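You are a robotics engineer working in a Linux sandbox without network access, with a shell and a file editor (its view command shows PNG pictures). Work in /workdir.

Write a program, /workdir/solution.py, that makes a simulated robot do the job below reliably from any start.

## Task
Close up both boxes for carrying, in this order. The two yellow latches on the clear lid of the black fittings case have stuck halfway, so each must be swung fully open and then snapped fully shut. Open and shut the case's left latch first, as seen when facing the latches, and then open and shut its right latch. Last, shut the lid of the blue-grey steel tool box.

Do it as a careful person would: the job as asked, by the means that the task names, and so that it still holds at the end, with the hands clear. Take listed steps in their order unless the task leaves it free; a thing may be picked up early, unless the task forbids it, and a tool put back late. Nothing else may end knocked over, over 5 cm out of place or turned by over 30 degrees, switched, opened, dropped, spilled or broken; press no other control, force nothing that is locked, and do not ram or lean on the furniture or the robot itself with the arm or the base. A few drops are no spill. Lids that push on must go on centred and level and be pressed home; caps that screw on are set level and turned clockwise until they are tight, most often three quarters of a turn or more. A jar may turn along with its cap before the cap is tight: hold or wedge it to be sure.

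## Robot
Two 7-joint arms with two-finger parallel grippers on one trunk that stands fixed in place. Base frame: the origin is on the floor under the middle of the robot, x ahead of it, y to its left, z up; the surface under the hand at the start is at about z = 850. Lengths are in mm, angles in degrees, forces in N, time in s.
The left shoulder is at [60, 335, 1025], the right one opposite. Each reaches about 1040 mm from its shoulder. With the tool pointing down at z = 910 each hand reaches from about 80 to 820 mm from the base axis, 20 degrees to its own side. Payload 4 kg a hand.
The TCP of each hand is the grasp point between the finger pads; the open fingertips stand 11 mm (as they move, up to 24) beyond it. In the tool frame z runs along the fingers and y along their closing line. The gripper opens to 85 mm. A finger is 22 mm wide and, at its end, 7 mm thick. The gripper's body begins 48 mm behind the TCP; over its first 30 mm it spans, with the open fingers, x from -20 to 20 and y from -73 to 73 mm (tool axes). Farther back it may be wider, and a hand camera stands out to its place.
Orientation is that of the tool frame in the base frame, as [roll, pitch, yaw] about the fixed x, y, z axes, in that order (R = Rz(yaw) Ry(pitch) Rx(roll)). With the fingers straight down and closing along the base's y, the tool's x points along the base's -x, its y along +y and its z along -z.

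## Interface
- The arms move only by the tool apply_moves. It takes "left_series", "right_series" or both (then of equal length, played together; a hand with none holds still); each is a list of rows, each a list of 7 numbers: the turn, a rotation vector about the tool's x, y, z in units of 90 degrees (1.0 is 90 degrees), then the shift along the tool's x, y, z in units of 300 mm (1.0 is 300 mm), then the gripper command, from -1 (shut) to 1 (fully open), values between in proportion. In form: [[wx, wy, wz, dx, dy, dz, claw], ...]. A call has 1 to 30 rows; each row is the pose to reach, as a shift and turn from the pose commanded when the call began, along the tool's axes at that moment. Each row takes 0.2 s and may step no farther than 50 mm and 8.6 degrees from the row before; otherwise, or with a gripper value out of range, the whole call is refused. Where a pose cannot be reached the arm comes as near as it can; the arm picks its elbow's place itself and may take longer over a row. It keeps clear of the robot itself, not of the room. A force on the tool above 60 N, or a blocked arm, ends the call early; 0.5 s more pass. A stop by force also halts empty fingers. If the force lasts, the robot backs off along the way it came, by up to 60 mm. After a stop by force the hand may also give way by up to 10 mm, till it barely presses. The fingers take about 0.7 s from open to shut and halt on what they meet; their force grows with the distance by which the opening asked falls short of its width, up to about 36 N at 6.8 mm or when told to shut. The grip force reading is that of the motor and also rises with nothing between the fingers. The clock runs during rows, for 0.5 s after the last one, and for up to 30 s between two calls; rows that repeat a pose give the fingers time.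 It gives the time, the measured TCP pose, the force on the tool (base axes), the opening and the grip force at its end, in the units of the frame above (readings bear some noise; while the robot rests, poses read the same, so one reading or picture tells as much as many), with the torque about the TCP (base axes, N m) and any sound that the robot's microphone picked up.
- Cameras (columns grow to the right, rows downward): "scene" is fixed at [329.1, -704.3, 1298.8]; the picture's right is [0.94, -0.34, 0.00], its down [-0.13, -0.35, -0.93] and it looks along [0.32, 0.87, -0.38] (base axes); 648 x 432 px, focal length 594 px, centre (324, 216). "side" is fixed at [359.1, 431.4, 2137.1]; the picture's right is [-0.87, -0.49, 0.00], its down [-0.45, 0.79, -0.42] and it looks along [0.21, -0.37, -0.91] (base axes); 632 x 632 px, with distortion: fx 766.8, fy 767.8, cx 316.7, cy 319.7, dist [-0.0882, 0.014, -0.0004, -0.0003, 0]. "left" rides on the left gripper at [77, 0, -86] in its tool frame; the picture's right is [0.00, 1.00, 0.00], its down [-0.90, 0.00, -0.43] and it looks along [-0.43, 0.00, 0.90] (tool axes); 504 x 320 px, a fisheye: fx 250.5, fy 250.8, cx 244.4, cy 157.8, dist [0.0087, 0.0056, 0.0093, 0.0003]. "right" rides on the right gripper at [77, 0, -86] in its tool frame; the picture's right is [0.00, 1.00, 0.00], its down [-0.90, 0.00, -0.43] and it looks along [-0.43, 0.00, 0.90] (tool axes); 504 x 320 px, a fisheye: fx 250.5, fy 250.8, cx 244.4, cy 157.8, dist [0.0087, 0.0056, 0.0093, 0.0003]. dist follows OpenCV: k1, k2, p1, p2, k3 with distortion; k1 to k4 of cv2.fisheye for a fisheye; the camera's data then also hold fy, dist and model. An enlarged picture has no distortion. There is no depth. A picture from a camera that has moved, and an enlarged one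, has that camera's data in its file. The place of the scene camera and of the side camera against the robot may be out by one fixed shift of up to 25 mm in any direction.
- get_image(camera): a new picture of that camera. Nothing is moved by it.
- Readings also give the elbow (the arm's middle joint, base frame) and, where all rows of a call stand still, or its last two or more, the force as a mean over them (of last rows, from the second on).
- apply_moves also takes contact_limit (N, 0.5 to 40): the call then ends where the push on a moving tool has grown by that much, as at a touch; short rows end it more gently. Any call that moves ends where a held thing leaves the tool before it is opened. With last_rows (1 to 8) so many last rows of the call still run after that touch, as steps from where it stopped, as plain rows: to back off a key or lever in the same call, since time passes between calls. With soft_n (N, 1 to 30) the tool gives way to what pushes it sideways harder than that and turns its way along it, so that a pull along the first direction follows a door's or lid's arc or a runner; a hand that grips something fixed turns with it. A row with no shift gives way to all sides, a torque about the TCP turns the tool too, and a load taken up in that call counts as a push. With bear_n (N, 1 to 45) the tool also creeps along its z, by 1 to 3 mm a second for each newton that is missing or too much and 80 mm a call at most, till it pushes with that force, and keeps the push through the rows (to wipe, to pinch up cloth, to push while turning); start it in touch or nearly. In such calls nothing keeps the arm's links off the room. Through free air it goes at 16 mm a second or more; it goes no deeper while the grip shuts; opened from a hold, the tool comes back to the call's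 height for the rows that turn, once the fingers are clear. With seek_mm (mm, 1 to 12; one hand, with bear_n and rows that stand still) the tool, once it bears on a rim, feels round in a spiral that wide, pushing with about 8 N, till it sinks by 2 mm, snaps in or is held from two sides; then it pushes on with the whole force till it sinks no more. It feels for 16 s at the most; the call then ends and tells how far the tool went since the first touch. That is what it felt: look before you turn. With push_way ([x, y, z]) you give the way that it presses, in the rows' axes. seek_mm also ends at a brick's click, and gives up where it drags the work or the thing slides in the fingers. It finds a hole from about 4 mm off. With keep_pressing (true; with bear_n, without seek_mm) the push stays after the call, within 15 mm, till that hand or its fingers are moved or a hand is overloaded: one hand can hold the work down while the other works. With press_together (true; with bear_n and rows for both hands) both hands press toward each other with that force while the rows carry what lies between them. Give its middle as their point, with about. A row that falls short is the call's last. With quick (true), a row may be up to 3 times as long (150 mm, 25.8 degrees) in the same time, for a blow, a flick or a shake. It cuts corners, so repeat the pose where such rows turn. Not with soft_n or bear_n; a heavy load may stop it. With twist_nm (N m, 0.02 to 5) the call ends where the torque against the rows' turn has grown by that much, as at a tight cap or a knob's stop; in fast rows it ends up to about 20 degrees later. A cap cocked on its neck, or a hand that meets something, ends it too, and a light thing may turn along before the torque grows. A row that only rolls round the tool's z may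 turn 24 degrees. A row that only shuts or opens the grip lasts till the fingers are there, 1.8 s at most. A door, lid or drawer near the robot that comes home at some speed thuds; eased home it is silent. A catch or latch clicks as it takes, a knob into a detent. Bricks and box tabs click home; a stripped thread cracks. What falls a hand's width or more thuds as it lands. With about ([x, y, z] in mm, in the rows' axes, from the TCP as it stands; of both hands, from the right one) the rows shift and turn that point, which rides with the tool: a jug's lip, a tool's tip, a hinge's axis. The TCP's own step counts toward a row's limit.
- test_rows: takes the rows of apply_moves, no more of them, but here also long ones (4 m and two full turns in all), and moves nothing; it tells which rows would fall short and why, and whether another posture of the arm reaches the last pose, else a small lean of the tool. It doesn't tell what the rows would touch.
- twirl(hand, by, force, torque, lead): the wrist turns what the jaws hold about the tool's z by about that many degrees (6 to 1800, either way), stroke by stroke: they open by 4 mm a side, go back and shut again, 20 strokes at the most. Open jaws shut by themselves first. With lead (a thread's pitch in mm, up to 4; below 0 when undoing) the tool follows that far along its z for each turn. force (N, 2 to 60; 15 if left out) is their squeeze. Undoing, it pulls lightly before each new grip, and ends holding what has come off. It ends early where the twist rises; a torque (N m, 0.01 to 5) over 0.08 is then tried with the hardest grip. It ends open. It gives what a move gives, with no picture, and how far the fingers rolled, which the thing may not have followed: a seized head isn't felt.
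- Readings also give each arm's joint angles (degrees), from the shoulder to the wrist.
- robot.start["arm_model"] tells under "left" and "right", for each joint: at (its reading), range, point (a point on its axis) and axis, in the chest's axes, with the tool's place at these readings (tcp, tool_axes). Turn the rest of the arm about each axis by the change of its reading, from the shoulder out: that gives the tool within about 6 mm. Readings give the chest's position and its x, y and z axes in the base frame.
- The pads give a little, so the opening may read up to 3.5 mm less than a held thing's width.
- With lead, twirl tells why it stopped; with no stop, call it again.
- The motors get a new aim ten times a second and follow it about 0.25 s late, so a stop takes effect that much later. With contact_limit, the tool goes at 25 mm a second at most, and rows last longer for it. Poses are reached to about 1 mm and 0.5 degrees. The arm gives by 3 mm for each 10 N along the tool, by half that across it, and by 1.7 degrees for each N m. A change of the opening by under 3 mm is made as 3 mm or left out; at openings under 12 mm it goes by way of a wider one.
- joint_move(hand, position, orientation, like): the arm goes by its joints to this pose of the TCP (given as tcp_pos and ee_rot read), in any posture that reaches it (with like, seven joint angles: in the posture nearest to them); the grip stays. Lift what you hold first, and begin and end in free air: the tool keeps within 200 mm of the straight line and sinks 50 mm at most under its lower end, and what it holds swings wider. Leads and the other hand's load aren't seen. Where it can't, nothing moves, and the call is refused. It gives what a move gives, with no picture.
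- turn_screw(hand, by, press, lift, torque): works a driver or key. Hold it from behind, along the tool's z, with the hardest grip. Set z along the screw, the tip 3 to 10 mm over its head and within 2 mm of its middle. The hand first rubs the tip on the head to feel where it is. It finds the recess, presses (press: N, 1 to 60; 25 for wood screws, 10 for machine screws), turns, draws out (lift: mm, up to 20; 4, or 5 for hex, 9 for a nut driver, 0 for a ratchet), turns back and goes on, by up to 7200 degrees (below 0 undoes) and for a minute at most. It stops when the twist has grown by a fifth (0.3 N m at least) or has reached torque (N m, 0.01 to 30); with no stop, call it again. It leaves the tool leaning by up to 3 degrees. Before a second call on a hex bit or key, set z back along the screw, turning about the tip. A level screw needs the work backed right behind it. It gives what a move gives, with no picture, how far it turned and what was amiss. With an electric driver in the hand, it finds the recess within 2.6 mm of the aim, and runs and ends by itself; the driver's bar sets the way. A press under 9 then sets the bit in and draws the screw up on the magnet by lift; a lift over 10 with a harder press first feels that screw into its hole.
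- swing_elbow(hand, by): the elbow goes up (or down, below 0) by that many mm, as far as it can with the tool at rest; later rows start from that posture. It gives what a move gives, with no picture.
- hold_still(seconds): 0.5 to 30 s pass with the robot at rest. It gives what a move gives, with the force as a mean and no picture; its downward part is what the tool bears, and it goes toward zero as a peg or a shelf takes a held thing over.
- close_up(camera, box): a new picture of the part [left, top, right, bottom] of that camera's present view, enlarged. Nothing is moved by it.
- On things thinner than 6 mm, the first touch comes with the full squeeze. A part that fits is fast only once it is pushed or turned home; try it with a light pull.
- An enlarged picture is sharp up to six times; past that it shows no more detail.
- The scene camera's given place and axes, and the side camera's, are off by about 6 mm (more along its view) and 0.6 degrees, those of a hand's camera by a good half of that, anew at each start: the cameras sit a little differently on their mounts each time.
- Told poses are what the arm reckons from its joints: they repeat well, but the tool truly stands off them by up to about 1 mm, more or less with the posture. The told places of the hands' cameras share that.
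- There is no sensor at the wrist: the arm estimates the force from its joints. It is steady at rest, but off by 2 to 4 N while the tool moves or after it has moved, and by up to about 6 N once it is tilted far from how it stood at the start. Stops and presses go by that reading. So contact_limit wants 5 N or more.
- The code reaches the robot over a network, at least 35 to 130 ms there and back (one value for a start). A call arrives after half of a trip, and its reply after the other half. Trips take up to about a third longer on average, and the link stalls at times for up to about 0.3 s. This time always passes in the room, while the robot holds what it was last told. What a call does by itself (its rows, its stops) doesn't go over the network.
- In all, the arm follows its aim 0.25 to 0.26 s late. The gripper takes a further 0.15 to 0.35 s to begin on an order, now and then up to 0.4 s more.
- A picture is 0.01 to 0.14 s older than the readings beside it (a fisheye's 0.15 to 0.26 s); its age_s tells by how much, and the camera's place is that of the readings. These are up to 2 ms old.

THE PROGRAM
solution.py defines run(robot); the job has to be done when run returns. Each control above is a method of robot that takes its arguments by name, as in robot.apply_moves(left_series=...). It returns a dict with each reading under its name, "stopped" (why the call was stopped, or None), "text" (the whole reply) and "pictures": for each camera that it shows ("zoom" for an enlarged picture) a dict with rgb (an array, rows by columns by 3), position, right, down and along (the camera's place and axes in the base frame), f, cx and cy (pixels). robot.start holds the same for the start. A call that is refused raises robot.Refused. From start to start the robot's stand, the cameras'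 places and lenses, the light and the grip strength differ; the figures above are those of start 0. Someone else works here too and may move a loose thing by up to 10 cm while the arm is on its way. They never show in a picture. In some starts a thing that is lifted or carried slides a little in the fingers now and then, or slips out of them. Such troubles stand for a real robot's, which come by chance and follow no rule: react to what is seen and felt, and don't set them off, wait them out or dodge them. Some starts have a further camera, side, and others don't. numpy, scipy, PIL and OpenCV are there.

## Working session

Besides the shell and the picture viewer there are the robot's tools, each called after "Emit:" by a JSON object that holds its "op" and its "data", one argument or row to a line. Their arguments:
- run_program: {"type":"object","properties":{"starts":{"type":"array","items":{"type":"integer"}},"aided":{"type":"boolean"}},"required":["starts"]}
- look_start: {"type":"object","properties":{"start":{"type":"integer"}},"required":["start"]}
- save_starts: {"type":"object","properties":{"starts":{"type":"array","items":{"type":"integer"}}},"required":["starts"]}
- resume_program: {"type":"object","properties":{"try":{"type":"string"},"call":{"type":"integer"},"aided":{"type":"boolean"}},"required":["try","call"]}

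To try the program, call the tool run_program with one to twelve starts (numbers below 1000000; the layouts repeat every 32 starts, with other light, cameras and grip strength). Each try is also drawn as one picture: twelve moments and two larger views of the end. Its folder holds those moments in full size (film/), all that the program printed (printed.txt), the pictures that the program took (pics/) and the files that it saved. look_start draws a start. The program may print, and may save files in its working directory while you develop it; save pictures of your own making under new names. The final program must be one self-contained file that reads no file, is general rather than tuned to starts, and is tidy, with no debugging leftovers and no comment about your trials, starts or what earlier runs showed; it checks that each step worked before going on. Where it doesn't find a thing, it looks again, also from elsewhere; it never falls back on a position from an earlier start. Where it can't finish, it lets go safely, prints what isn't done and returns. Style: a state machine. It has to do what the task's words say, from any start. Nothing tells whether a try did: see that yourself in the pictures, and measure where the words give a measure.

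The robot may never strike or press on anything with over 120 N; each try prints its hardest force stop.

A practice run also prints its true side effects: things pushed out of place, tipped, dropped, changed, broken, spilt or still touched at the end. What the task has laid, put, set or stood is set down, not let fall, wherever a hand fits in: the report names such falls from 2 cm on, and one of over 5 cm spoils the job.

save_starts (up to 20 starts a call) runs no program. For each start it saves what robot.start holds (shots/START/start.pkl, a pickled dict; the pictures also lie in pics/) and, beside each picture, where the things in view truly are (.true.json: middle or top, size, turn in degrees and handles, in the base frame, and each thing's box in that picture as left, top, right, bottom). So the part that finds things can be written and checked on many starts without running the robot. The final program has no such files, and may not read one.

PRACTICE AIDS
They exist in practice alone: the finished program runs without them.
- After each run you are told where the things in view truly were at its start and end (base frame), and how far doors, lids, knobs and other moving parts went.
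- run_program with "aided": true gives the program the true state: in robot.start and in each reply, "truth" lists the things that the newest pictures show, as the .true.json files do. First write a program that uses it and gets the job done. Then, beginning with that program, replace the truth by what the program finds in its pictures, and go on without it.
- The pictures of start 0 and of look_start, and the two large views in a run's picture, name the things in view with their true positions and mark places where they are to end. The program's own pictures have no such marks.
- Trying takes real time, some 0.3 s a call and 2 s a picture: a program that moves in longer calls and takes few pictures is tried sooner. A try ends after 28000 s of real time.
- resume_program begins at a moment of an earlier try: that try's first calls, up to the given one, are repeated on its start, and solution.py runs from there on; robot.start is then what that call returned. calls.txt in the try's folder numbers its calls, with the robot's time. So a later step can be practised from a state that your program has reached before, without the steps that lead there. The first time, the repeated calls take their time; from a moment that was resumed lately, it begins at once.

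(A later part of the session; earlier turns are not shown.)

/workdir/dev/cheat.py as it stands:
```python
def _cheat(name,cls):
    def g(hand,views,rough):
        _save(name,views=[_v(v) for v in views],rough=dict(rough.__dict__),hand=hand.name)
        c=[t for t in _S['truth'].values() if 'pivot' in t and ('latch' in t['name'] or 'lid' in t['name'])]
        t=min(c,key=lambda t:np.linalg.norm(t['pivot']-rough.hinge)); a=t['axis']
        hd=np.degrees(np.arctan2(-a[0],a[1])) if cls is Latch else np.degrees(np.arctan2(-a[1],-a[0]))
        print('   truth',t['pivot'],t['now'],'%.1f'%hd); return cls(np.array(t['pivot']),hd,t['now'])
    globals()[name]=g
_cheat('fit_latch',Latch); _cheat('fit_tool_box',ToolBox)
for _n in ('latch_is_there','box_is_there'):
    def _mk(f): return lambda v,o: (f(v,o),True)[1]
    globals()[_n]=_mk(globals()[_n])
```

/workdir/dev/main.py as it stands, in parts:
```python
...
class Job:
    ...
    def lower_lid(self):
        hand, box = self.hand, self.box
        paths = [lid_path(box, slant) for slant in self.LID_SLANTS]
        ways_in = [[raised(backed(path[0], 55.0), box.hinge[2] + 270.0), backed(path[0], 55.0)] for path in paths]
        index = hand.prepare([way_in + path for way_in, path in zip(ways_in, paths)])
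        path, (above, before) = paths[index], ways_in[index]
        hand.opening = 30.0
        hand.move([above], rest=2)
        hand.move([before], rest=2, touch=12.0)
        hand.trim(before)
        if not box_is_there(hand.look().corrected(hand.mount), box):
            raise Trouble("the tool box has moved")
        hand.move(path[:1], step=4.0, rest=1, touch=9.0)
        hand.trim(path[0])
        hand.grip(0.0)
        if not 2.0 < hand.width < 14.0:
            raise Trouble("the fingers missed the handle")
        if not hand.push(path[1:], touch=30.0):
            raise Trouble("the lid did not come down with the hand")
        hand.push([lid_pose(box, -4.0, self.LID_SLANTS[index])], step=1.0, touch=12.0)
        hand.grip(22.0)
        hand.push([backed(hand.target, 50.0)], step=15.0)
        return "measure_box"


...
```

```bash
cd /workdir; ls runs/010_start2 runs/009_start0; cat runs/010_start2/printed.txt
```

```text
runs/009_start0:
D01_pair.pkl
D02_fit_latch.pkl
D03_latch_is_there.pkl
D04_fit_latch.pkl
D05_pair.pkl
D06_fit_latch.pkl
D07_pair.pkl
D08_fit_latch.pkl
D09_pair.pkl
D10_fit_latch.pkl
D11_pair.pkl
D12_fit_latch.pkl
D13_pair.pkl
D14_fit_latch.pkl
D15_pair.pkl
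D16_fit_latch.pkl
D17_pair.pkl
D18_fit_latch.pkl
D19_pair.pkl
D20_fit_latch.pkl
D21_pair.pkl
D22_fit_latch.pkl
D23_pair.pkl
D24_fit_latch.pkl
D25_pair.pkl
calls.txt
film
film.png
pics
printed.txt
solution.py

runs/010_start2:
D01_pair.pkl
D02_fit_latch.pkl
D03_latch_is_there.pkl
D04_fit_latch.pkl
D05_latch_is_there.pkl
D06_fit_latch.pkl
D07_pair.pkl
D08_fit_latch.pkl
D09_latch_is_there.pkl
D10_fit_latch.pkl
D11_latch_is_there.pkl
D12_fit_latch.pkl
D13_findbox.pkl
D14_fit_tool_box.pkl
D15_box_is_there.pkl
D16_fit_tool_box.pkl
calls.txt
film
film.png
pics
printed.txt
solution.py
clear_hands left t 0
     posture left [ 470.  370. 1200.] [-82. -22. -42. 102. -43.  65.  46.]
find_case left t 14.5
     posture right [ 470. -220. 1200.] [ 63. -13.  27. 101.  33.  59. -45.]
go_to_latch left t 23.6
measure_latch left t 28.1
   truth [550.0, -48.0, 925.0] 40.0 -10.4
open_latch left t 37.8
     posture right [ 496.1  -38.1 1200. ] [ 32.  15. -30.  76.  46.  79. -75.]
     push t56 [511.9 -41.2 915. ] off [-0.2  0.8  0.7] F [ 0.8  3.1 -3.8] w 40.1
     push t60 [516.  -41.9 945.2] off [-0.2 -0.1 -0.4] F [-0.4 -2.2 -5.7] w 40.1
measure_latch left t 63.1
   truth [550.0, -48.0, 925.0] 79.8 -10.4
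shut_latch left t 73.7
     push t87 [519.3 -41.3 919.2] off [-2.8  1.6  3. ] F [-6.9 -0.7  3.3] w 0.0
     push t88 [519.6 -41.3 919. ] off [-3.7  1.8  4.4] F [-8.4 -1.7  7. ] w 0.0
   [apply_moves 88.7]  | click
     push t89 [521.6 -41.1 917.7] off [-2.9  2.2  4.7] F [-6.9  0.9  6.6] w 0.0
measure_latch left t 90.3
   truth [550.0, -48.0, 925.0] -0.0 -10.4
find_case right t 100.0
go_to_latch right t 104.7
     posture right [ 477.9 -356.4 1200. ] [17. -7. 23. 92. -5. 66. 16.]
measure_latch right t 113.2
   truth [548.0, -347.0, 925.0] 39.7 9.7
open_latch right t 122.8
     push t135 [ 511.9 -353.9  915.9] off [ 0.1  0.  -0.4] F [ 0.8  2.5 -1.8] w 40.1
     push t139 [ 516.  -353.   943.6] off [-0.6 -0.6 -1.4] F [ 1.  -1.5 -2.2] w 40.1
measure_latch right t 142.7
   truth [548.0, -347.0, 925.0] 79.9 9.7
shut_latch right t 153.1
     push t166 [ 517.2 -352.3  919.6] off [-1.7 -0.3  1.8] F [-5.3 -0.9  7.6] w 0.0
     push t167 [ 517.4 -352.4  919.4] off [-2.7 -0.6  3.2] F [-8.1 -0.1  9.6] w 0.0
     push t168 [ 517.7 -352.3  919.3] off [-3.5 -0.7  4.7] F [-10.3  -0.6  11.9] w 0.0
     push t168 [ 518.3 -352.5  919.1] off [-4.1 -1.1  6.1] F [-11.8  -0.7  16.1] w 0.0
     push t169 [ 520.2 -352.7  918.9] off [-3.4 -1.5  7.5] F [-13.2  -2.5  15.7] w 0.0
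   [apply_moves 170.1]  | click
     push t170 [ 522.3 -352.5  916.8] off [-2.5 -1.5  7. ] F [-12.   -2.3  16.9] w 0.0
measure_latch right t 171.7
   truth [552.0, -348.0, 925.0] -0.0 10.4
find_box lid t 181.4
     posture right [ 470. -370. 1200.] [-82. -22. -42. 102. -43.  65.  46.]
     posture left [ 500.  180. 1200.] [ 14.  -7. -18. 103.  31.  45. -47.]
measure_box lid t 202.8
   truth [677.0, 281.0, 917.0] 105.0 1.7
lower_lid lid t 216.2
     push t235 [ 624.4  344.7 1009.5] off [0.7 0.3 1.8] F [ 3.8 -2.8  0.3] w 7.9
     push t243 [628.9 186.3 963.1] off [-0.1  1.2  0.7] F [-1.6  0.3 -4.8] w 7.9
   [apply_moves 246.7] stopped in row 15 (left hand): the force on the tool changed by as much as was asked; the commanded pose now l | thud
     push t247 [629.1 183.3 957.8] off [0. 0. 0.] F [ 0.   1.9 -2.7] w 7.9
measure_box lid t 250.1
   truth [677.0, 281.0, 917.0] -0.0 1.7
Both latches were swung open and snapped shut, and the tool box's lid is shut.
```

```bash
cd /workdir; sed -i 's/self.LID_SLANTS\[index\])\], step=1.0, touch=12.0)/self.LID_SLANTS[index])], step=0.4, touch=12.0)/' dev/main.py; grep -n "step=0.4" dev/main.py; cat dev/main.py dev/hook.py dev/cheat.py > solution.py; sed -n 335,372p dev/main.py
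```

```text
921:        hand.push([lid_pose(box, -4.0, self.LID_SLANTS[index])], step=0.4, touch=12.0)

    def point(self, local, angle):
        return self.hinge + np.asarray(local) @ self.axes(angle)

    def rings(self):
        """Corners of the body's rim and foot, and of the lid's top and skirt."""
        def ring(half, back, front, height, angle):
            return self.point([[-half, back, height], [half, back, height],
                               [half, front, height], [-half, front, height]], angle)

        return ([ring(BOX_HALF_LENGTH, BOX_BACK, BOX_FRONT, z, 0.0) for z in (BOX_RIM, -BOX_HINGE_HEIGHT)]
                + [ring(LID_HALF_LENGTH, LID_BACK, LID_FRONT, z, self.angle) for z in (LID_TOP, LID_SKIRT)])

    def edge_points(self):
        """Points along the edges of body and lid, and the edges' directions there."""
        rim, foot, top, skirt = self.rings()
        edges = [(rim[i], foot[i], 3) for i in range(4)]
        edges += [(ring[i - 1], ring[i], 12) for ring in (rim, foot) for i in range(4)]
        edges += [(ring[i - 1], ring[i], 12) for ring in (top, skirt) for i in (0, 2, 3)]
        points = [a + np.outer((np.arange(n) + 0.5) / n, b - a) for a, b, n in edges]
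        return np.concatenate(points), np.concatenate([np.tile(unit(b - a), (n, 1)) for a, b, n in edges])

    def hides(self, points, eye):
        rim, foot, top, skirt = self.rings()
        sheets = [(rim[i], rim[i - 1], foot[i]) for i in range(4)]
        sheets += [(top[i], top[i - 1], skirt[i]) for i in (0, 2, 3)] + [(top[0], top[1], top[3])]
        sight = unit(eye - points)
        hidden = np.zeros(len(points), bool)
        for corner, *ends in sheets:
            sides = np.array(ends) - corner
            normal = np.cross(*sides)
            distance = (corner - points) @ normal / (sight @ normal + 1e-9)
            within = (points + sight * distance[:, None] - corner) @ sides.T / (sides ** 2).sum(1)
            hidden |= (distance > 1.0) & ((within > 0.0) & (within < 1.0)).all(1)
        return hidden


def brightness(rgb):
```

Emit:
{"op": "run_program", "data": {
  "starts": [1,3,4,5,6,7],
  "aided": true
}}

```text
start 1: the program ran to its end; ended at 287 s after 145 calls; force stops 0; side effects: none; picture: runs/011_start1/film.png
truly, at the start (base frame, mm): left case latch middle [638.0, -46.0, 919.0], turned to 40.0 degrees (shut 0.0, open 80.0); right case latch middle [636.0, -350.0, 919.0], turned to 40.0 degrees (shut 0.0, open 80.0); tool box lid middle [774.0, 310.0, 1018.0], turned to 105.0 degrees (shut 0.0, open 105.0); cardboard strip middle [624.0, -92.0, 851.0], turned -77.0 degrees; 22x15x22 mm reducing tee middle [689.0, -68.0, 893.0], turned -128.0 degrees; 22x18x22 mm reducing tee middle [708.0, 0.0, 889.0], turned -169.0 degrees; 18 mm straight coupling middle [689.0, 12.0, 863.0], turned -161.0 degrees; 22 mm equal tee middle [697.0, -37.0, 871.0], turned -88.0 degrees; 22x18 mm reducing cross middle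 [707.0, -309.0, 891.0], turned -126.0 degrees
truly, at the end (base frame, mm): left case latch middle [645.0, -47.0, 913.0], turned to -0.0 degrees (shut 0.0, open 80.0); right case latch middle [642.0, -348.0, 913.0], turned to -0.0 degrees (shut 0.0, open 80.0); tool box lid middle [778.0, 176.0, 918.0], turned to -0.0 degrees (shut 0.0, open 105.0); stop end middle [616.0, 383.0, 873.0], turned 30.0 degrees; stop end middle [613.0, 421.0, 873.0], turned -10.0 degrees; stop end middle [616.0, 459.0, 873.0], turned -50.0 degrees; stop end tray middle [615.0, 440.0, 858.0], turned -88.0 degrees; stop end middle [613.0, 497.0, 873.0], turned -90.0 degrees; 22 mm equal cross middle [702.0, -388.0, 889.0], turned -74.0 degrees; pipe stub middle [615.0, 590.0, 913.0], turned -135.0 degrees; 22x18 mm reducing cross middle [707.0, -308.0, 890.0], turned -125.0 degrees; crimp button middle [756.0, 460.0, 926.0], slid to -0.0 (shut 0.0, open 3.0); 22x18 mm reducing cross middle [703.0, -318.0, 867.0], turned -52.0 degrees; 22x18 mm reducing cross middle [708.0, -389.0, 865.0], turned -43.0 degrees; pipe stub middle [615.0, 630.0, 913.0], turned -120.0 degrees; 18x22x22 mm reducing tee middle [719.0, -248.0, 865.0], turned -103.0 degrees
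truly, parts that move: left case latch turns from 0 (shut) to 80 (open) degrees: 40 at the start, -0 to 80 on the way, -0 at the end; right case latch turns from 0 (shut) to 80 (open) degrees: 40 at the start, -0 to 80 on the way, -0 at the end; tool box lid turns from 0 (shut) to 105 (open) degrees: 105 at the start, -0 to 105 on the way, -0 at the end; crimp button slides from 0 (shut) to 3 (open) mm: -0 at the start, -0 to -0 on the way, -0 at the end; right crimper jaw slides from 0 (shut) to 15 (open) mm: 0 at the start, 0 to 0 on the way, 0 at the end; crimper power switch turns from 0 (shut) to 60 (open) degrees: 0 at the start, 0 to 0 on the way, 0 at the end; left crimper jaw slides from 0 (shut) to 15 (open) mm: 0 at the start, 0 to 0 on the way, 0 at the end
t 25.0
measure_latch left t 30.5
   truth [650.0, -48.0, 925.0] 40.0 -10.4
open_latch left t 39.8
     posture right [ 596.1  -38.1 1200. ] [ 27.  25. -30.  63.  48.  78. -66.]
     push t62 [611.9 -41.4 914.3] off [-1.1  0.1 -0.8] F [ 0.  -0.1  1.5] w 40.0
     push t66 [615.2 -42.2 944. ] off [-1.  -0.4 -1.6] F [ 0.2 -2.3  2.1] w 40.0
measure_latch left t 69.3
   truth [649.0, -48.0, 925.0] 79.9 -10.4
shut_latch left t 80.4
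     push t93 [617.8 -41.9 919.2] off [-2.1  0.8  1.4] F [-3.2  3.9  5.8] w 0.0
     push t94 [618.  -41.9 919. ] off [-3.1  1.   2.8] F [-4.3  3.6  7.8] w 0.0
     push t95 [618.4 -42.  918.8] off [-3.9  1.1  4.2] F [-7.2  2.3  9.2] w 0.0
     push t96 [618.7 -42.  918.6] off [-4.8  1.3  5.6] F [-9.5  1.7 11.5] w 0.0
   [apply_moves 96.6]  | click
     push t97 [621.3 -42.  917.1] off [-3.4  1.5  5.7] F [-6.   1.5 12.4] w 0.0
measure_latch left t 98.2
   truth [650.0, -48.0, 925.0] -0.0 -10.4
find_case right t 108.2
go_to_latch right t 114.4
measure_latch right t 119.4
   truth [648.0, -347.0, 925.0] 39.7 9.7
open_latch right t 130.7
     push t145 [ 609.8 -353.8  914.1] off [-2.6  0.3  2.2] F [-0.1  3.1  3.1] w 40.0
     push t149 [ 611.5 -352.4  944.3] off [-2.7  0.4 -1.5] F [ 2.3  1.6 -7.1] w 40.0
measure_latch right t 153.5
   truth [646.0, -347.0, 925.0] 79.9 9.7
shut_latch right t 165.5
     push t180 [ 615.1 -352.   919.1] off [-4.1 -0.4  4.5] F [-4.4  1.6  5.4] w 0.0
     push t181 [ 615.3 -351.9  918.9] off [-5.1 -0.5  5.9] F [-4.9  1.7  8.9] w 0.0
     push t182 [ 615.7 -351.9  918.7] off [-5.9 -0.7  7.3] F [-8.4  1.3 12.2] w 0.0
   [apply_moves 182.4]  | click
     push t182 [ 617.7 -351.6  917.2] off [-5.1 -0.6  7.4] F [-6.3  1.6 10.1] w 0.0
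measure_latch right t 184.0
   truth [647.0, -347.0, 925.0] -0.0 9.7
find_box lid t 195.1
     posture right [ 470. -370. 1200.] [-82. -22. -42. 102. -42.  65.  46.]
measure_box lid t 209.2
   truth [777.0, 281.0, 917.0] 105.0 1.7
lower_lid lid t 221.8
     posture left [ 684.1  382.2 1200. ] [-54.  35. -33.  91. -83.  61.  36.]
     push t244 [ 723.8  344.3 1008.5] off [-0.4 -0.4 -0.1] F [-2.8  2.7  3.3] w 8.1
     push t252 [728.7 187.3 960.9] off [-0.3  2.2 -1.5] F [-1.5  6.9 -2.9] w 8.1
     push t261 [728.7 184.5 956.4] off [-0.4  4.5  7.7] F [-5.7  7.5  4.6] w 8.1
measure_box lid t 265.3
   truth [777.0, 281.0, 917.0] -0.0 1.7
     posture left [ 470.  370. 1200.] [-82. -22. -42. 102. -43.  65.  46.]
Both latches were swung open and snapped shut, and the tool box's lid is shut.

start 3: the program ran to its end; ended at 285 s after 139 calls; force stops 0; side effects: none; picture: runs/011_start3/film.png
truly, at the start (base frame, mm): left case latch middle [588.0, -96.0, 919.0], turned to 40.0 degrees (shut 0.0, open 80.0); right case latch middle [586.0, -400.0, 919.0], turned to 40.0 degrees (shut 0.0, open 80.0); tool box lid middle [724.0, 260.0, 1018.0], turned to 105.0 degrees (shut 0.0, open 105.0); 22x18 mm reducing cross middle [657.0, -359.0, 891.0], turned -126.0 degrees; 22 mm equal cross middle [653.0, -439.0, 889.0], turned -73.0 degrees; 22x18 mm reducing cross middle [653.0, -369.0, 868.0], turned -52.0 degrees; 18x22x22 mm reducing tee middle [669.0, -298.0, 865.0], turned -103.0 degrees; 22x18 mm reducing cross middle [659.0, -440.0, 865.0], turned -43.0 degrees; cardboard strip middle [574.0, -142.0, 851.0], turned -77.0 degrees; 22x15x22 mm reducing tee middle [667.0, -186.0, 884.0], turned -69.0 degrees; 22 mm straight coupling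 middle [714.0, -320.0, 885.0], turned -90.0 degrees; 22x15x22 mm reducing tee middle [639.0, -118.0, 893.0], turned -128.0 degrees; 15x22x15 mm reducing tee middle [671.0, -194.0, 864.0], turned -93.0 degrees; 22x22x15 mm reducing tee middle [744.0, -391.0, 891.0], turned 179.0 degrees; 22 mm straight coupling middle [740.0, -319.0, 882.0], turned -90.0 degrees; case divider middle [742.0, -355.0, 880.0], turned -90.0 degrees
truly, at the end (base frame, mm): left case latch middle [596.0, -99.0, 913.0], turned to -0.0 degrees (shut 0.0, open 80.0); right case latch middle [597.0, -400.0, 913.0], turned to -0.0 degrees (shut 0.0, open 80.0); tool box lid middle [728.0, 126.0, 918.0], turned to -0.0 degrees (shut 0.0, open 105.0); stop end middle [563.0, 371.0, 873.0], turned -10.0 degrees; pipe stub middle [565.0, 540.0, 913.0], turned -135.0 degrees; stop end middle [566.0, 333.0, 873.0], turned 30.0 degrees; stop end middle [566.0, 409.0, 873.0], turned -50.0 degrees; stop end middle [563.0, 447.0, 873.0], turned -90.0 degrees; stop end tray middle [565.0, 390.0, 858.0], turned -88.0 degrees; 22x18 mm reducing cross middle [661.0, -360.0, 890.0], turned -124.0 degrees; crimp button middle [706.0, 410.0, 926.0], slid to -0.0 (shut 0.0, open 3.0); pipe stub middle [565.0, 580.0, 913.0], turned -120.0 degrees; 22 mm equal cross middle [658.0, -439.0, 889.0], turned -74.0 degrees; 22x18 mm reducing cross middle [658.0, -369.0, 867.0], turned -51.0 degrees; pipe stub middle [565.0, 620.0, 913.0], turned -105.0 degrees; 22x18 mm reducing cross middle [664.0, -441.0, 865.0], turned -43.0 degrees
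truly, parts that move: left case latch turns from 0 (shut) to 80 (open) degrees: 40 at the start, -0 to 80 on the way, -0 at the end; right case latch turns from 0 (shut) to 80 (open) degrees: 40 at the start, -0 to 80 on the way, -0 at the end; tool box lid turns from 0 (shut) to 105 (open) degrees: 105 at the start, -0 to 105 on the way, -0 at the end; crimp button slides from 0 (shut) to 3 (open) mm: -0 at the start, -0 to -0 on the way, -0 at the end; right crimper jaw slides from 0 (shut) to 15 (open) mm: 0 at the start, 0 to 0 on the way, 0 at the end; crimper power switch turns from 0 (shut) to 60 (open) degrees: 0 at the start, 0 to 0 on the way, 0 at the end; left crimper jaw slides from 0 (shut) to 15 (open) mm: 0 at the start, 0 to 0 on the way, 0 at the end
 -13.  27. 101.  33.  59. -45.]
go_to_latch left t 29.7
measure_latch left t 34.1
   truth [600.0, -98.0, 925.0] 40.0 -10.4
open_latch left t 43.7
     push t56 [562.3 -90.5 914.2] off [1.3 0.1 0.7] F [ 3.  -1.6  0.2] w 40.0
     push t60 [565.9 -91.6 945.9] off [-0.3  0.2  0.3] F [-3.3  0.  -0.7] w 40.0
measure_latch left t 63.9
   truth [599.0, -98.0, 925.0] 79.8 -10.4
shut_latch left t 69.5
     posture right [ 549.4  -88.9 1200. ] [ 49.  16.  16.  67.  17.  76. -46.]
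     push t96 [567.9 -92.4 919.1] off [-3.2  0.5  2.9] F [-2.9 -1.3  7.8] w 0.0
     push t97 [568.3 -92.4 918.9] off [-4.   0.7  4.3] F [-4.7 -1.8 10.2] w 0.0
   [apply_moves 97.5]  | click
     push t98 [569.7 -92.7 917.1] off [-3.8  0.6  4.1] F [-5.6 -1.9 11.6] w 0.0
measure_latch left t 99.1
   truth [600.0, -98.0, 925.0] -0.0 -10.4
find_case right t 109.5
go_to_latch right t 114.0
measure_latch right t 119.1
   truth [598.0, -398.0, 925.0] 39.6 9.7
open_latch right t 129.2
     push t141 [ 560.1 -404.   915.2] off [0.3 0.6 0.7] F [-0.6  2.6  2.4] w 40.0
     push t146 [ 564.2 -403.6  944.7] off [-0.   0.2 -1.1] F [ 1.1  3.1 -5.6] w 40.0
measure_latch right t 149.8
   truth [598.0, -398.0, 925.0] 79.9 9.7
shut_latch right t 161.1
     push t175 [ 567.3 -404.2  919.3] off [-2.8 -1.4  3.1] F [-5.8 -2.   8.2] w 0.0
     push t176 [ 567.8 -404.2  919.1] off [-3.4 -1.6  4.5] F [-7.5 -2.1 10.8] w 0.0
     push t176 [ 569.4 -404.6  918.8] off [-3.  -2.2  5.8] F [-8.3 -1.7 13. ] w 0.0
     push t177 [ 570.7 -405.   918.9] off [-2.9 -2.8  7.5] F [-9.1 -2.5 14.8] w 0.0
   [apply_moves 178.2]  | click
     push t178 [ 573.2 -404.5  917. ] off [-1.6 -2.5  7.2] F [-5.4 -2.6 14.1] w 0.0
measure_latch right t 179.8
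   truth [602.0, -399.0, 925.0] -0.0 10.4
find_box lid t 190.2
     posture right [ 470. -370. 1200.] [-83. -22. -42. 102. -43.  65.  46.]
     posture left [ 500.  180. 1200.] [ 14.  -7. -18. 103.  31.  45. -47.]
measure_box lid t 209.8
   truth [727.0, 231.0, 917.0] 105.0 1.7
lower_lid lid t 223.0
     posture left [ 634.1  332.2 1200. ] [ -19.   23.   17.  106. -100.   82.   41.]
     push t247 [ 674.4  294.3 1008.9] off [ 0.2 -0.4  0.3] F [ 0.6 -0.3 -0.1] w 8.0
     push t255 [679.5 137.3 963.3] off [0.5 2.2 0.9] F [ 0.4  6.  -5.2] w 8.0
   [apply_moves 261.7]  | thud
     push t264 [679.8 133.5 955.6] off [0.7 3.5 6.9] F [-3.3  8.3  1.5] w 8.0
measure_box lid t 268.1
   truth [727.0, 231.0, 917.0] -0.0 1.7
Both latches were swung open and snapped shut, and the tool box's lid is shut.

start 4: the program ran to its end; ended at 261 s after 139 calls; force stops 0; side effects: tee was pushed out of place; picture: runs/011_start4/film.png
truly, at the start (base frame, mm): left case latch middle [588.0, -46.0, 919.0], turned to 40.0 degrees (shut 0.0, open 80.0); right case latch middle [586.0, -350.0, 919.0], turned to 40.0 degrees (shut 0.0, open 80.0); tool box lid middle [724.0, 310.0, 1018.0], turned to 105.0 degrees (shut 0.0, open 105.0); 22x15x22 mm reducing tee middle [639.0, -68.0, 893.0], turned -128.0 degrees; 22x18x22 mm reducing tee middle [658.0, 0.0, 889.0], turned -169.0 degrees; cardboard strip middle [574.0, -92.0, 851.0], turned -77.0 degrees; 22 mm equal tee middle [647.0, -37.0, 871.0], turned -88.0 degrees; marker pen middle [680.0, 109.0, 863.0], turned 2.0 degrees; 22x15x18 mm reducing tee middle [681.0, -62.0, 878.0], turned -90.0 degrees; pliers middle [686.0, 157.0, 862.0], turned 2.0 degrees; 15x18x22 mm reducing tee middle [647.0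, -91.0, 866.0], turned 96.0 degrees
truly, at the end (base frame, mm): left case latch middle [602.0, -46.0, 913.0], turned to -0.0 degrees (shut 0.0, open 80.0); right case latch middle [597.0, -347.0, 913.0], turned to -0.0 degrees (shut 0.0, open 80.0); tool box lid middle [728.0, 176.0, 918.0], turned to -0.0 degrees (shut 0.0, open 105.0); stop end middle [566.0, 383.0, 873.0], turned 30.0 degrees; stop end middle [563.0, 421.0, 873.0], turned -10.0 degrees; stop end middle [566.0, 459.0, 873.0], turned -50.0 degrees; 22 mm equal cross middle [656.0, -388.0, 889.0], turned -75.0 degrees; stop end tray middle [565.0, 440.0, 858.0], turned -88.0 degrees; 22x18 mm reducing cross middle [662.0, -308.0, 890.0], turned -126.0 degrees; stop end middle [563.0, 497.0, 873.0], turned -90.0 degrees; crimp button middle [706.0, 460.0, 926.0], slid to -0.0 (shut 0.0, open 3.0); pipe stub middle [565.0, 590.0, 913.0], turned -135.0 degrees; 22x18 mm reducing cross middle [658.0, -318.0, 867.0], turned -52.0 degrees; 22x18 mm reducing cross middle [662.0, -389.0, 865.0], turned -44.0 degrees; pipe stub middle [565.0, 630.0, 913.0], turned -120.0 degrees; 18x22x22 mm reducing tee middle [674.0, -248.0, 865.0], turned -103.0 degrees
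truly, parts that move: left case latch turns from 0 (shut) to 80 (open) degrees: 40 at the start, -0 to 80 on the way, -0 at the end; right case latch turns from 0 (shut) to 80 (open) degrees: 40 at the start, -0 to 80 on the way, -0 at the end; tool box lid turns from 0 (shut) to 105 (open) degrees: 105 at the start, -0 to 105 on the way, -0 at the end; crimp button slides from 0 (shut) to 3 (open) mm: -0 at the start, -0 to -0 on the way, -0 at the end; crimper power switch turns from 0 (shut) to 60 (open) degrees: 0 at the start, 0 to 0 on the way, 0 at the end; left crimper jaw slides from 0 (shut) to 15 (open) mm: 0 at the start, 0 to 0 on the way, 0 at the end; right crimper jaw slides from 0 (shut) to 15 (open) mm: 0 at the start, 0 to 0 on the way, 0 at the end
t40 [562.  -41.  914.4] off [ 0.1  0.  -0.2] F [0.1 0.3 1.7] w 40.1
     push t45 [565.5 -41.8 944.5] off [-0.7 -0.  -1.1] F [-2.4  1.4 -1.5] w 40.1
measure_latch left t 48.2
   truth [600.0, -48.0, 925.0] 79.8 -10.4
shut_latch left t 58.6
     push t71 [568.7 -41.7 920. ] off [-3.4  1.2  3.8] F [-6.5 -0.9  6.7] w 0.0
     push t72 [569.5 -41.4 919.4] off [-3.8  1.7  4.8] F [-8.9 -1.1  8.3] w 0.0
     push t72 [570.7 -41.  919.4] off [-3.8  2.3  6.4] F [-10.1  -0.1   9.9] w 0.0
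     push t73 [572.1 -40.6 919.4] off [-3.6  2.9  8. ] F [-9.3 -0.2 11.7] w 0.0
     push t74 [573.  -40.4 919.1] off [-3.8  3.3  9.3] F [-10.1  -0.3  14.4] w 0.0
     push t75 [574.4 -40.  919.3] off [-3.6  4.  11.1] F [-10.8  -0.6  15.5] w 0.0
     push t75 [574.9 -39.9 918.9] off [-4.3  4.3 12.3] F [-11.7  -0.6  18.5] w 0.0
   [apply_moves 76.1]  | click
     push t76 [577.7 -40.2 917.2] off [-2.7  4.2 12.2] F [-8.5  1.1 17. ] w 0.0
measure_latch left t 77.8
   truth [607.0, -46.0, 925.0] -0.0 -11.5
find_case right t 87.4
go_to_latch right t 92.1
measure_latch right t 97.7
   truth [600.0, -345.0, 925.0] 39.6 9.2
open_latch right t 107.9
     push t121 [ 562.1 -351.4  914.4] off [ 0.4 -0.8  0.7] F [0.3 1.7 1.6] w 40.1
     push t125 [ 565.3 -351.   944.4] off [-0.9 -0.5 -1.4] F [-2.7  1.9 -4. ] w 40.1
measure_latch right t 129.3
   truth [600.0, -346.0, 925.0] 79.9 9.2
shut_latch right t 140.4
     push t154 [ 569.7 -352.3  919.2] off [-2.3 -1.8  3. ] F [-6.3  0.4  6.6] w 0.0
     push t154 [ 569.9 -352.3  919. ] off [-3.3 -2.   4.4] F [-8.1  0.3  9. ] w 0.0
   [apply_moves 155.2]  | click
     push t155 [ 572.8 -352.   917.6] off [-1.6 -1.9  4.6] F [-4.6  0.2  9.1] w 0.0
measure_latch right t 156.9
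   truth [602.0, -346.0, 925.0] -0.0 9.2
find_box lid t 166.9
     posture right [ 470. -370. 1200.] [-82. -22. -42. 102. -43.  65.  46.]
measure_box lid t 181.2
   truth [727.0, 281.0, 917.0] 105.0 1.7
lower_lid lid t 194.6
     posture left [ 634.1  382.2 1200. ] [-42.  26.  -6. 100. -91.  77.  40.]
     push t219 [ 673.8  345.3 1009.3] off [-0.7  0.9 -0.1] F [2.1 1.9 3.3] w 8.0
     push t227 [678.4 186.7 960.3] off [-0.6  1.6 -2.1] F [ 1.3  2.3 -3.4] w 8.0
   [apply_moves 233.6]  | thud
     push t236 [678.7 183.7 955. ] off [-0.4  3.7  6.3] F [-2.8  5.1  6.1] w 8.0
measure_box lid t 239.9
   truth [727.0, 281.0, 917.0] -0.0 1.7
     posture left [ 470.  370. 1200.] [-82. -22. -42. 102. -43.  65.  46.]
Both latches were swung open and snapped shut, and the tool box's lid is shut.

start 5: the program ran to its end; ended at 277 s after 148 calls; force stops 0; side effects: none; picture: runs/011_start5/film.png
truly, at the start (base frame, mm): left case latch middle [638.0, 4.0, 919.0], turned to 40.0 degrees (shut 0.0, open 80.0); right case latch middle [636.0, -300.0, 919.0], turned to 40.0 degrees (shut 0.0, open 80.0); tool box lid middle [774.0, 360.0, 1018.0], turned to 105.0 degrees (shut 0.0, open 105.0); 22x18x22 mm reducing tee middle [708.0, 50.0, 889.0], turned -169.0 degrees; 18 mm straight coupling middle [689.0, 62.0, 863.0], turned -161.0 degrees; 22x15x22 mm reducing tee middle [689.0, -18.0, 893.0], turned -128.0 degrees; 22 mm equal tee middle [697.0, 13.0, 871.0], turned -88.0 degrees; pliers middle [736.0, 207.0, 862.0], turned 2.0 degrees; cardboard strip middle [624.0, -42.0, 851.0], turned -77.0 degrees; marker pen middle [730.0, 159.0, 863.0], turned 2.0 degrees; stop end middle [616.0, 433.0, 873.0], turned 30.0 degrees; 22x15x18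 mm reducing tee middle [731.0, -12.0, 878.0], turned -90.0 degrees; 15x18x22 mm reducing tee middle [697.0, -41.0, 866.0], turned 96.0 degrees; stop end middle [613.0, 471.0, 873.0], turned -10.0 degrees; steel tool box middle [780.0, 229.0, 883.0], turned -88.0 degrees; 18 mm equal elbow middle [781.0, 60.0, 881.0], turned -1.0 degrees
truly, at the end (base frame, mm): left case latch middle [649.0, 3.0, 913.0], turned to -0.0 degrees (shut 0.0, open 80.0); right case latch middle [648.0, -298.0, 913.0], turned to -0.0 degrees (shut 0.0, open 80.0); tool box lid middle [778.0, 226.0, 918.0], turned to -0.0 degrees (shut 0.0, open 105.0); stop end middle [616.0, 433.0, 873.0], turned 30.0 degrees; stop end middle [613.0, 471.0, 873.0], turned -10.0 degrees; stop end middle [616.0, 509.0, 873.0], turned -50.0 degrees; 22 mm equal cross middle [709.0, -338.0, 889.0], turned -74.0 degrees; stop end tray middle [615.0, 490.0, 858.0], turned -88.0 degrees; stop end middle [613.0, 547.0, 873.0], turned -90.0 degrees; 22x18 mm reducing cross middle [713.0, -258.0, 890.0], turned -123.0 degrees; 22x18 mm reducing cross middle [715.0, -340.0, 865.0], turned -43.0 degrees; pipe stub middle [615.0, 640.0, 913.0], turned -135.0 degrees; crimp button middle [756.0, 510.0, 926.0], slid to -0.0 (shut 0.0, open 3.0); 22x18 mm reducing cross middle [710.0, -268.0, 867.0], turned -50.0 degrees; pipe stub middle [615.0, 680.0, 913.0], turned -120.0 degrees
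truly, parts that move: left case latch turns from 0 (shut) to 80 (open) degrees: 40 at the start, -0 to 79.9 on the way, -0 at the end; right case latch turns from 0 (shut) to 80 (open) degrees: 40 at the start, -0 to 80 on the way, -0 at the end; tool box lid turns from 0 (shut) to 105 (open) degrees: 105 at the start, -0 to 105 on the way, -0 at the end; crimp button slides from 0 (shut) to 3 (open) mm: -0 at the start, -0 to -0 on the way, -0 at the end; right crimper jaw slides from 0 (shut) to 15 (open) mm: 0 at the start, 0 to 0 on the way, 0 at the end; crimper power switch turns from 0 (shut) to 60 (open) degrees: 0 at the start, 0 to 0 on the way, 0 at the end; left crimper jaw slides from 0 (shut) to 15 (open) mm: 0 at the start, 0 to 0 on the way, 0 at the end
ch left t 38.8
     posture right [ 596.1   11.9 1200. ] [ 34.  30. -28.  54.  51.  82. -67.]
     push t56 [612.    8.5 914. ] off [ 0.1 -0.5 -0.6] F [ 0.  -0.4  1.4] w 40.0
     push t60 [615.2   8.1 944.7] off [-1.  -0.1 -0.9] F [-1.1  0.8 -0.8] w 40.0
measure_latch left t 63.2
   truth [650.0, 2.0, 925.0] 79.8 -10.4
shut_latch left t 73.7
     posture right [ 600.4   11.1 1200. ] [ 33.  37. -30.  37.  44.  93. -57.]
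     push t93 [619.3   9.1 919.2] off [-2.8  2.   3. ] F [-7.4  0.8  5.1] w 0.0
     push t94 [620.    8.9 919.3] off [-3.3  2.   4.7] F [-9.2  0.3  7.3] w 0.0
     push t95 [621.2   9.5 919. ] off [-3.3  2.8  6. ] F [-11.   -1.5   9.4] w 0.0
   [apply_moves 95.4]  | click
     push t95 [623.5   9.3 917.1] off [-2.2  2.8  5.7] F [-8.2 -1.3  8.2] w 0.0
measure_latch left t 96.9
   truth [652.0, 3.0, 925.0] -0.0 -11.0
find_case right t 105.9
     posture right [ 470. -220. 1200.] [ 64. -13.  27. 101.  33.  59. -45.]
go_to_latch right t 120.9
measure_latch right t 126.1
   truth [649.0, -297.0, 925.0] 39.6 9.7
open_latch right t 136.7
     push t148 [ 611.  -303.1  914.5] off [ 0.4  1.7 -0.1] F [ 0.7 -0.9 -0.2] w 40.0
     push t153 [ 614.3 -302.5  943.7] off [-0.9  0.3 -2.1] F [-0.7 -1.9 -4.8] w 40.0
measure_latch right t 157.3
   truth [649.0, -297.0, 925.0] 80.0 9.7
shut_latch right t 167.9
     push t181 [ 617.5 -301.2  919.3] off [-2.4  0.8  1.5] F [-7.8 -1.4  5.9] w 0.0
     push t181 [ 618.  -301.2  919.2] off [-3.1  0.6  3. ] F [-9.8 -1.9  7.6] w 0.0
     push t182 [ 619.4 -301.4  919. ] off [-2.8  0.2  4.4] F [-10.2  -3.5   8.9] w 0.0
     push t183 [ 620.6 -301.7  918.8] off [-2.8 -0.3  5.8] F [-10.5  -2.5  10.6] w 0.0
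   [apply_moves 183.6]  | click
     push t184 [ 623.5 -301.8  917. ] off [-1.1 -0.6  5.6] F [-8.8 -2.4 12.9] w 0.0
measure_latch right t 185.2
   truth [653.0, -297.0, 925.0] -0.0 10.4
find_box lid t 195.0
     posture left [ 500.  180. 1200.] [ 14.  -7. -18. 103.  31.  45. -47.]
measure_box lid t 205.6
   truth [777.0, 331.0, 917.0] 105.0 1.7
lower_lid lid t 219.2
     posture left [ 684.1  432.2 1200. ] [-42.  34.  -6.  86. -89.  78.  33.]
     push t241 [ 724.2  394.9 1009. ] off [-0.3 -0.9  0.3] F [-2.2  1.1 -0.8] w 8.1
     push t249 [729.2 236.7 963. ] off [0.2 1.6 0.6] F [-3.6  4.2 -6.8] w 8.1
     push t257 [729.3 233.4 956.6] off [0.2 3.4 7.9] F [-6.8  7.   1.5] w 8.1
measure_box lid t 262.0
   truth [777.0, 331.0, 917.0] -0.0 1.7
Both latches were swung open and snapped shut, and the tool box's lid is shut.

start 6: the program ran to its end; ended at 379 s after 228 calls; force stops 0; side effects: tee was pushed out of place; picture: runs/011_start6/film.png
truly, at the start (base frame, mm): left case latch middle [638.0, -46.0, 919.0], turned to 40.0 degrees (shut 0.0, open 80.0); right case latch middle [636.0, -349.0, 919.0], turned to 40.0 degrees (shut 0.0, open 80.0); tool box lid middle [774.0, 310.0, 1018.0], turned to 105.0 degrees (shut 0.0, open 105.0); 22x18x22 mm reducing tee middle [708.0, 0.0, 889.0], turned -169.0 degrees; cardboard strip middle [624.0, -92.0, 851.0], turned -77.0 degrees; 22x15x22 mm reducing tee middle [689.0, -68.0, 893.0], turned -128.0 degrees; 22 mm equal tee middle [697.0, -37.0, 871.0], turned -88.0 degrees; pliers middle [736.0, 157.0, 862.0], turned 2.0 degrees; marker pen middle [730.0, 110.0, 863.0], turned 2.0 degrees; 22x18 mm reducing cross middle [707.0, -309.0, 891.0], turned -126.0 degrees; 22x15x22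 mm reducing tee middle [717.0, -135.0, 884.0], turned -69.0 degrees; 18x22x22 mm reducing tee middle [719.0, -248.0, 865.0], turned -103.0 degrees; 22x15x18 mm reducing tee middle [731.0, -62.0, 878.0], turned -90.0 degrees; 22x18 mm reducing cross middle [703.0, -319.0, 868.0], turned -52.0 degrees; 15x18x22 mm reducing tee middle [697.0, -91.0, 866.0], turned 96.0 degrees; stop end middle [616.0, 383.0, 873.0], turned 30.0 degrees
truly, at the end (base frame, mm): left case latch middle [683.0, -44.0, 913.0], turned to -0.0 degrees (shut 0.0, open 80.0); right case latch middle [658.0, -344.0, 913.0], turned to -0.0 degrees (shut 0.0, open 80.0); tool box lid middle [778.0, 177.0, 918.0], turned to -0.0 degrees (shut 0.0, open 105.0); stop end middle [616.0, 383.0, 873.0], turned 30.0 degrees; stop end middle [613.0, 421.0, 873.0], turned -10.0 degrees; stop end middle [616.0, 459.0, 873.0], turned -50.0 degrees; stop end tray middle [615.0, 440.0, 858.0], turned -88.0 degrees; stop end middle [613.0, 497.0, 873.0], turned -90.0 degrees; pipe stub middle [615.0, 590.0, 913.0], turned -135.0 degrees; 22 mm equal cross middle [715.0, -388.0, 889.0], turned -80.0 degrees; crimp button middle [756.0, 460.0, 926.0], slid to -0.0 (shut 0.0, open 3.0); 22x18 mm reducing cross middle [726.0, -308.0, 889.0], turned -126.0 degrees; pipe stub middle [615.0, 630.0, 913.0], turned -120.0 degrees; 22x18 mm reducing cross middle [721.0, -391.0, 865.0], turned -48.0 degrees; 22x18 mm reducing cross middle [724.0, -317.0, 865.0], turned -52.0 degrees; 18x22x22 mm reducing tee middle [741.0, -249.0, 865.0], turned -107.0 degrees
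truly, parts that move: left case latch turns from 0 (shut) to 80 (open) degrees: 40 at the start, -0 to 80 on the way, -0 at the end; right case latch turns from 0 (shut) to 80 (open) degrees: 40 at the start, -0 to 80 on the way, -0 at the end; tool box lid turns from 0 (shut) to 105 (open) degrees: 105 at the start, -0 to 105 on the way, -0 at the end; crimp button slides from 0 (shut) to 3 (open) mm: -0 at the start, -0 to -0 on the way, -0 at the end; right crimper jaw slides from 0 (shut) to 15 (open) mm: 0 at the start, 0 to 0 on the way, 0 at the end; crimper power switch turns from 0 (shut) to 60 (open) degrees: 0 at the start, 0 to 0 on the way, 0 at the end; left crimper jaw slides from 0 (shut) to 15 (open) mm: 0 at the start, 0 to 0 on the way, 0 at the end
  0.7 11. ] w 0.0
     push t181 [654.1 -34.4 918.2] off [-4.1  3.5  8.4] F [-6.7  1.  12.7] w 0.0
     push t181 [654.1 -34.4 918.2] off [-5.3  3.8 10. ] F [-7.   1.1 13.3] w 0.0
   [apply_moves 182.2]  | click
     push t182 [656.8 -34.8 916. ] off [-3.8  3.7  9.4] F [-5.6  1.8 14.1] w 0.0
measure_latch left t 184.0
   truth [687.0, -44.0, 925.0] -0.0 -15.7
find_case right t 193.4
     posture right [ 470. -220. 1200.] [ 64. -13.  27. 101.  33.  59. -45.]
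go_to_latch right t 203.5
measure_latch right t 209.9
   truth [658.0, -342.0, 925.0] 39.2 4.6
open_latch right t 221.2
     push t233 [ 618.9 -343.3  915.3] off [-0.9  1.   0.7] F [0.9 2.6 0.8] w 40.2
     push t237 [ 624.3 -343.5  945.7] off [ 0.3  1.2 -0.3] F [ 1.   7.  -2.7] w 40.2
measure_latch right t 241.5
   truth [658.0, -342.0, 925.0] 80.0 4.6
shut_latch right t 252.6
     push t265 [ 627.  -344.9  918.9] off [-2.7 -0.6  2.7] F [-4.9  0.4  6.6] w 0.0
     push t266 [ 627.2 -344.8  918.5] off [-3.7 -0.6  3.9] F [-8.5  0.9  9.3] w 0.0
     push t267 [ 627.9 -345.   918.4] off [-4.2 -0.9  5.4] F [-9.5  0.6 11.3] w 0.0
     push t268 [ 631.4 -345.9  918.1] off [-1.9 -1.9  6.7] F [-7.3 -0.3 12.4] w 0.0
   [apply_moves 268.5]  | click
     push t268 [ 632.7 -345.3  916. ] off [-1.8 -1.4  6.2] F [-4.8 -1.  10.3] w 0.0
measure_latch right t 270.2
   truth [663.0, -343.0, 925.0] -0.0 5.7
find_box lid t 280.2
     posture right [ 470. -370. 1200.] [ -82.  -22.  -42.  102.  138.  -65. -134.]
     posture left [ 500.  180. 1200.] [ 14.  -7. -18. 103.  31.  45. -47.]
measure_box lid t 298.9
   truth [777.0, 281.0, 917.0] 105.0 1.7
lower_lid lid t 312.7
     posture left [ 684.1  382.2 1200. ] [-54.  35. -33.  91. -83.  61.  36.]
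     push t329 [ 684.5  382.4 1011.9] off [ 0.4  0.2 -0.1] F [-1.5  8.6  1.4] w 30.4
     push t333 [ 724.8  345.2 1008.3] off [ 0.6  0.5 -0.3] F [-2.4  6.8  0.7] w 30.4
     push t334 [ 724.   344.5 1009.5] off [0.5 0.3 0.6] F [-2.3  6.9  0.7] w 30.4
     push t335 [ 724.   344.6 1008.4] off [0.3 0.2 0.3] F [-2.2  7.   0.7] w 30.4
     push t337 [ 724.   344.4 1009.1] off [0.3 0.  1. ] F [-2.3  7.   2.9] w 8.2
     push t345 [729.  186.7 962.5] off [0.  1.6 0.1] F [-4.5  7.2 -3.9] w 8.2
     push t354 [729.  183.4 956.6] off [-0.1  3.4  7.9] F [-7.3  9.   5.7] w 8.2
measure_box lid t 358.1
   truth [777.0, 281.0, 917.0] -0.0 1.7
     posture left [ 470.  370. 1200.] [-82. -22. -42. 102. -43.  65.  46.]
Both latches were swung open and snapped shut, and the tool box's lid is shut.

start 7: the program ran to its end; ended at 290 s after 148 calls; force stops 1, the hardest at 60 N; side effects: tee was pushed out of place; picture: runs/011_start7/film.png
truly, at the start (base frame, mm): left case latch middle [538.0, -46.0, 919.0], turned to 40.0 degrees (shut 0.0, open 80.0); right case latch middle [536.0, -349.0, 919.0], turned to 40.0 degrees (shut 0.0, open 80.0); tool box lid middle [674.0, 310.0, 1018.0], turned to 105.0 degrees (shut 0.0, open 105.0); 22x18 mm reducing cross middle [607.0, -309.0, 891.0], turned -126.0 degrees; cardboard strip middle [524.0, -92.0, 851.0], turned -77.0 degrees; 18x22x22 mm reducing tee middle [619.0, -248.0, 865.0], turned -103.0 degrees; 22x15x22 mm reducing tee middle [617.0, -135.0, 884.0], turned -69.0 degrees; 22x18 mm reducing cross middle [603.0, -319.0, 868.0], turned -52.0 degrees; 22 mm equal cross middle [603.0, -388.0, 889.0], turned -73.0 degrees; 22x15x22 mm reducing tee middle [589.0, -68.0, 893.0], turned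 -128.0 degrees; 15x22x15 mm reducing tee middle [621.0, -144.0, 864.0], turned -93.0 degrees; 22 mm straight coupling middle [664.0, -270.0, 885.0], turned -90.0 degrees; 15x18x22 mm reducing tee middle [597.0, -91.0, 866.0], turned 96.0 degrees; 22x18 mm reducing cross middle [609.0, -390.0, 865.0], turned -43.0 degrees; 22x18x22 mm reducing tee middle [608.0, 0.0, 889.0], turned -169.0 degrees; 22x15 mm reducing elbow middle [675.0, -191.0, 885.0], turned 1.0 degrees
truly, at the end (base frame, mm): left case latch middle [552.0, -46.0, 913.0], turned to -0.0 degrees (shut 0.0, open 80.0); right case latch middle [549.0, -348.0, 913.0], turned to -0.0 degrees (shut 0.0, open 80.0); tool box lid middle [678.0, 176.0, 918.0], turned to -0.0 degrees (shut 0.0, open 105.0); stop end middle [516.0, 383.0, 873.0], turned 30.0 degrees; stop end middle [513.0, 421.0, 873.0], turned -10.0 degrees; 22 mm equal cross middle [610.0, -388.0, 889.0], turned -76.0 degrees; crimp button middle [656.0, 460.0, 926.0], slid to -0.0 (shut 0.0, open 3.0); 22x18 mm reducing cross middle [615.0, -307.0, 889.0], turned -122.0 degrees; stop end middle [516.0, 459.0, 873.0], turned -50.0 degrees; stop end tray middle [515.0, 440.0, 858.0], turned -88.0 degrees; stop end middle [513.0, 497.0, 873.0], turned -90.0 degrees; pipe stub middle [515.0, 590.0, 913.0], turned -135.0 degrees; 22x18 mm reducing cross middle [616.0, -390.0, 865.0], turned -44.0 degrees; 22x18 mm reducing cross middle [613.0, -317.0, 865.0], turned -48.0 degrees; right crimper jaw middle [710.0, 492.0, 938.0], slid to 0.0 (shut 0.0, open 15.0); 18x22x22 mm reducing tee middle [625.0, -247.0, 865.0], turned -103.0 degrees
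truly, parts that move: left case latch turns from 0 (shut) to 80 (open) degrees: 40 at the start, -0 to 80 on the way, -0 at the end; right case latch turns from 0 (shut) to 80 (open) degrees: 40 at the start, -0 to 80 on the way, -0 at the end; tool box lid turns from 0 (shut) to 105 (open) degrees: 105 at the start, -0 to 105 on the way, -0 at the end; crimp button slides from 0 (shut) to 3 (open) mm: -0 at the start, -0 to -0 on the way, -0 at the end; right crimper jaw slides from 0 (shut) to 15 (open) mm: 0 at the start, 0 to 0 on the way, 0 at the end; crimper power switch turns from 0 (shut) to 60 (open) degrees: 0 at the start, 0 to 0 on the way, 0 at the end; left crimper jaw slides from 0 (shut) to 15 (open) mm: 0 at the start, 0 to 0 on the way, 0 at the end
[-3.1  1.5  2.6] F [-5.3 -0.7  6.5] w 0.0
     push t94 [520.3 -40.9 918.4] off [-3.   2.2  3.8] F [-6.8 -0.9  7.7] w 0.0
     push t94 [520.8 -41.1 918.3] off [-3.7  2.2  5.3] F [-7.5 -0.5 10.3] w 0.0
     push t95 [522.  -40.7 918.2] off [-3.7  2.8  6.8] F [-9.1 -0.3 11.8] w 0.0
   [apply_moves 96.1]  | click
measure_latch left t 97.7
   truth [555.0, -47.0, 925.0] -0.0 -11.0
find_case right t 107.7
go_to_latch right t 112.3
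measure_latch right t 117.8
   truth [550.0, -346.0, 925.0] 39.6 9.2
open_latch right t 127.6
     posture right [ 501.6 -353.8 1200. ] [46. -7. 49. 90. -2. 65. 14.]
     push t147 [ 514.  -351.6  915.6] off [ 0.1  0.2 -0.2] F [ 1.3 -3.6  2. ] w 40.0
     push t151 [ 518.2 -350.5  942.6] off [-0.3  0.6 -2.5] F [ 4.  -3.5 -9.3] w 40.0
measure_latch right t 156.0
   truth [549.0, -346.0, 925.0] 80.0 9.2
shut_latch right t 167.1
     posture right [ 499.2 -354.  1200. ] [49. -7. 51. 90. -0. 65. 13.]
     push t188 [ 517.8 -350.6  919.5] off [-2.   0.1  1.7] F [-6.1 -1.9  6.9] w 0.0
     push t189 [ 518.3 -350.7  918.9] off [-2.7 -0.2  2.7] F [-8.5 -2.4  9.4] w 0.0
     push t190 [ 519.  -350.8  918.4] off [-3.2 -0.5  3.8] F [-8.7 -2.2 12.6] w 0.0
     push t190 [ 522.  -351.6  918.5] off [-1.4 -1.5  5.5] F [-8.7 -2.8 11.9] w 0.0
     push t191 [ 522.2 -351.6  918.2] off [-2.4 -1.7  6.8] F [-10.7  -2.1  15.7] w 0.0
   [apply_moves 192.2] stopped in row 1 (right hand): the force on the tool passed its limit at 60 N (the readings are from after the | click
measure_latch right t 193.8
   truth [554.0, -347.0, 925.0] -0.0 9.7
find_box lid t 202.9
     posture left [ 500.  180. 1200.] [ 14.  -7. -18. 103.  31.  45. -47.]
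measure_box lid t 213.6
   truth [677.0, 281.0, 917.0] 105.0 1.7
lower_lid lid t 226.7
     push t230 [ 583.9  382.3 1186.6] off [-0.2  0.1 -0.4] F [ 6.6 -0.2 -3.1] w 30.3
     push t238 [ 583.9  382.2 1011.1] off [-0.2 -0.  -0.9] F [ 6.8 -1.1 -2.6] w 30.3
     push t240 [ 584.   382.4 1012.3] off [-0.4  0.1 -0.6] F [ 6.8  0.2 -3.1] w 30.3
     push t246 [ 624.3  344.  1008.9] off [ 0.1 -0.7  0.3] F [ 5.9  0.1 -0.3] w 8.1
     push t254 [628.7 186.2 961.6] off [-0.3  1.1 -0.8] F [ 2.7  2.3 -7.4] w 8.1
   [apply_moves 260.6]  | thud
     push t263 [628.7 182.9 955.4] off [-0.4  2.9  6.7] F [-3.6  5.4  3.4] w 8.1
measure_box lid t 267.1
   truth [677.0, 281.0, 917.0] -0.0 1.7
     posture left [ 470.  370. 1200.] [-82. -22. -42. 102. -43.  65.  46.]
Both latches were swung open and snapped shut, and the tool box's lid is shut.
```

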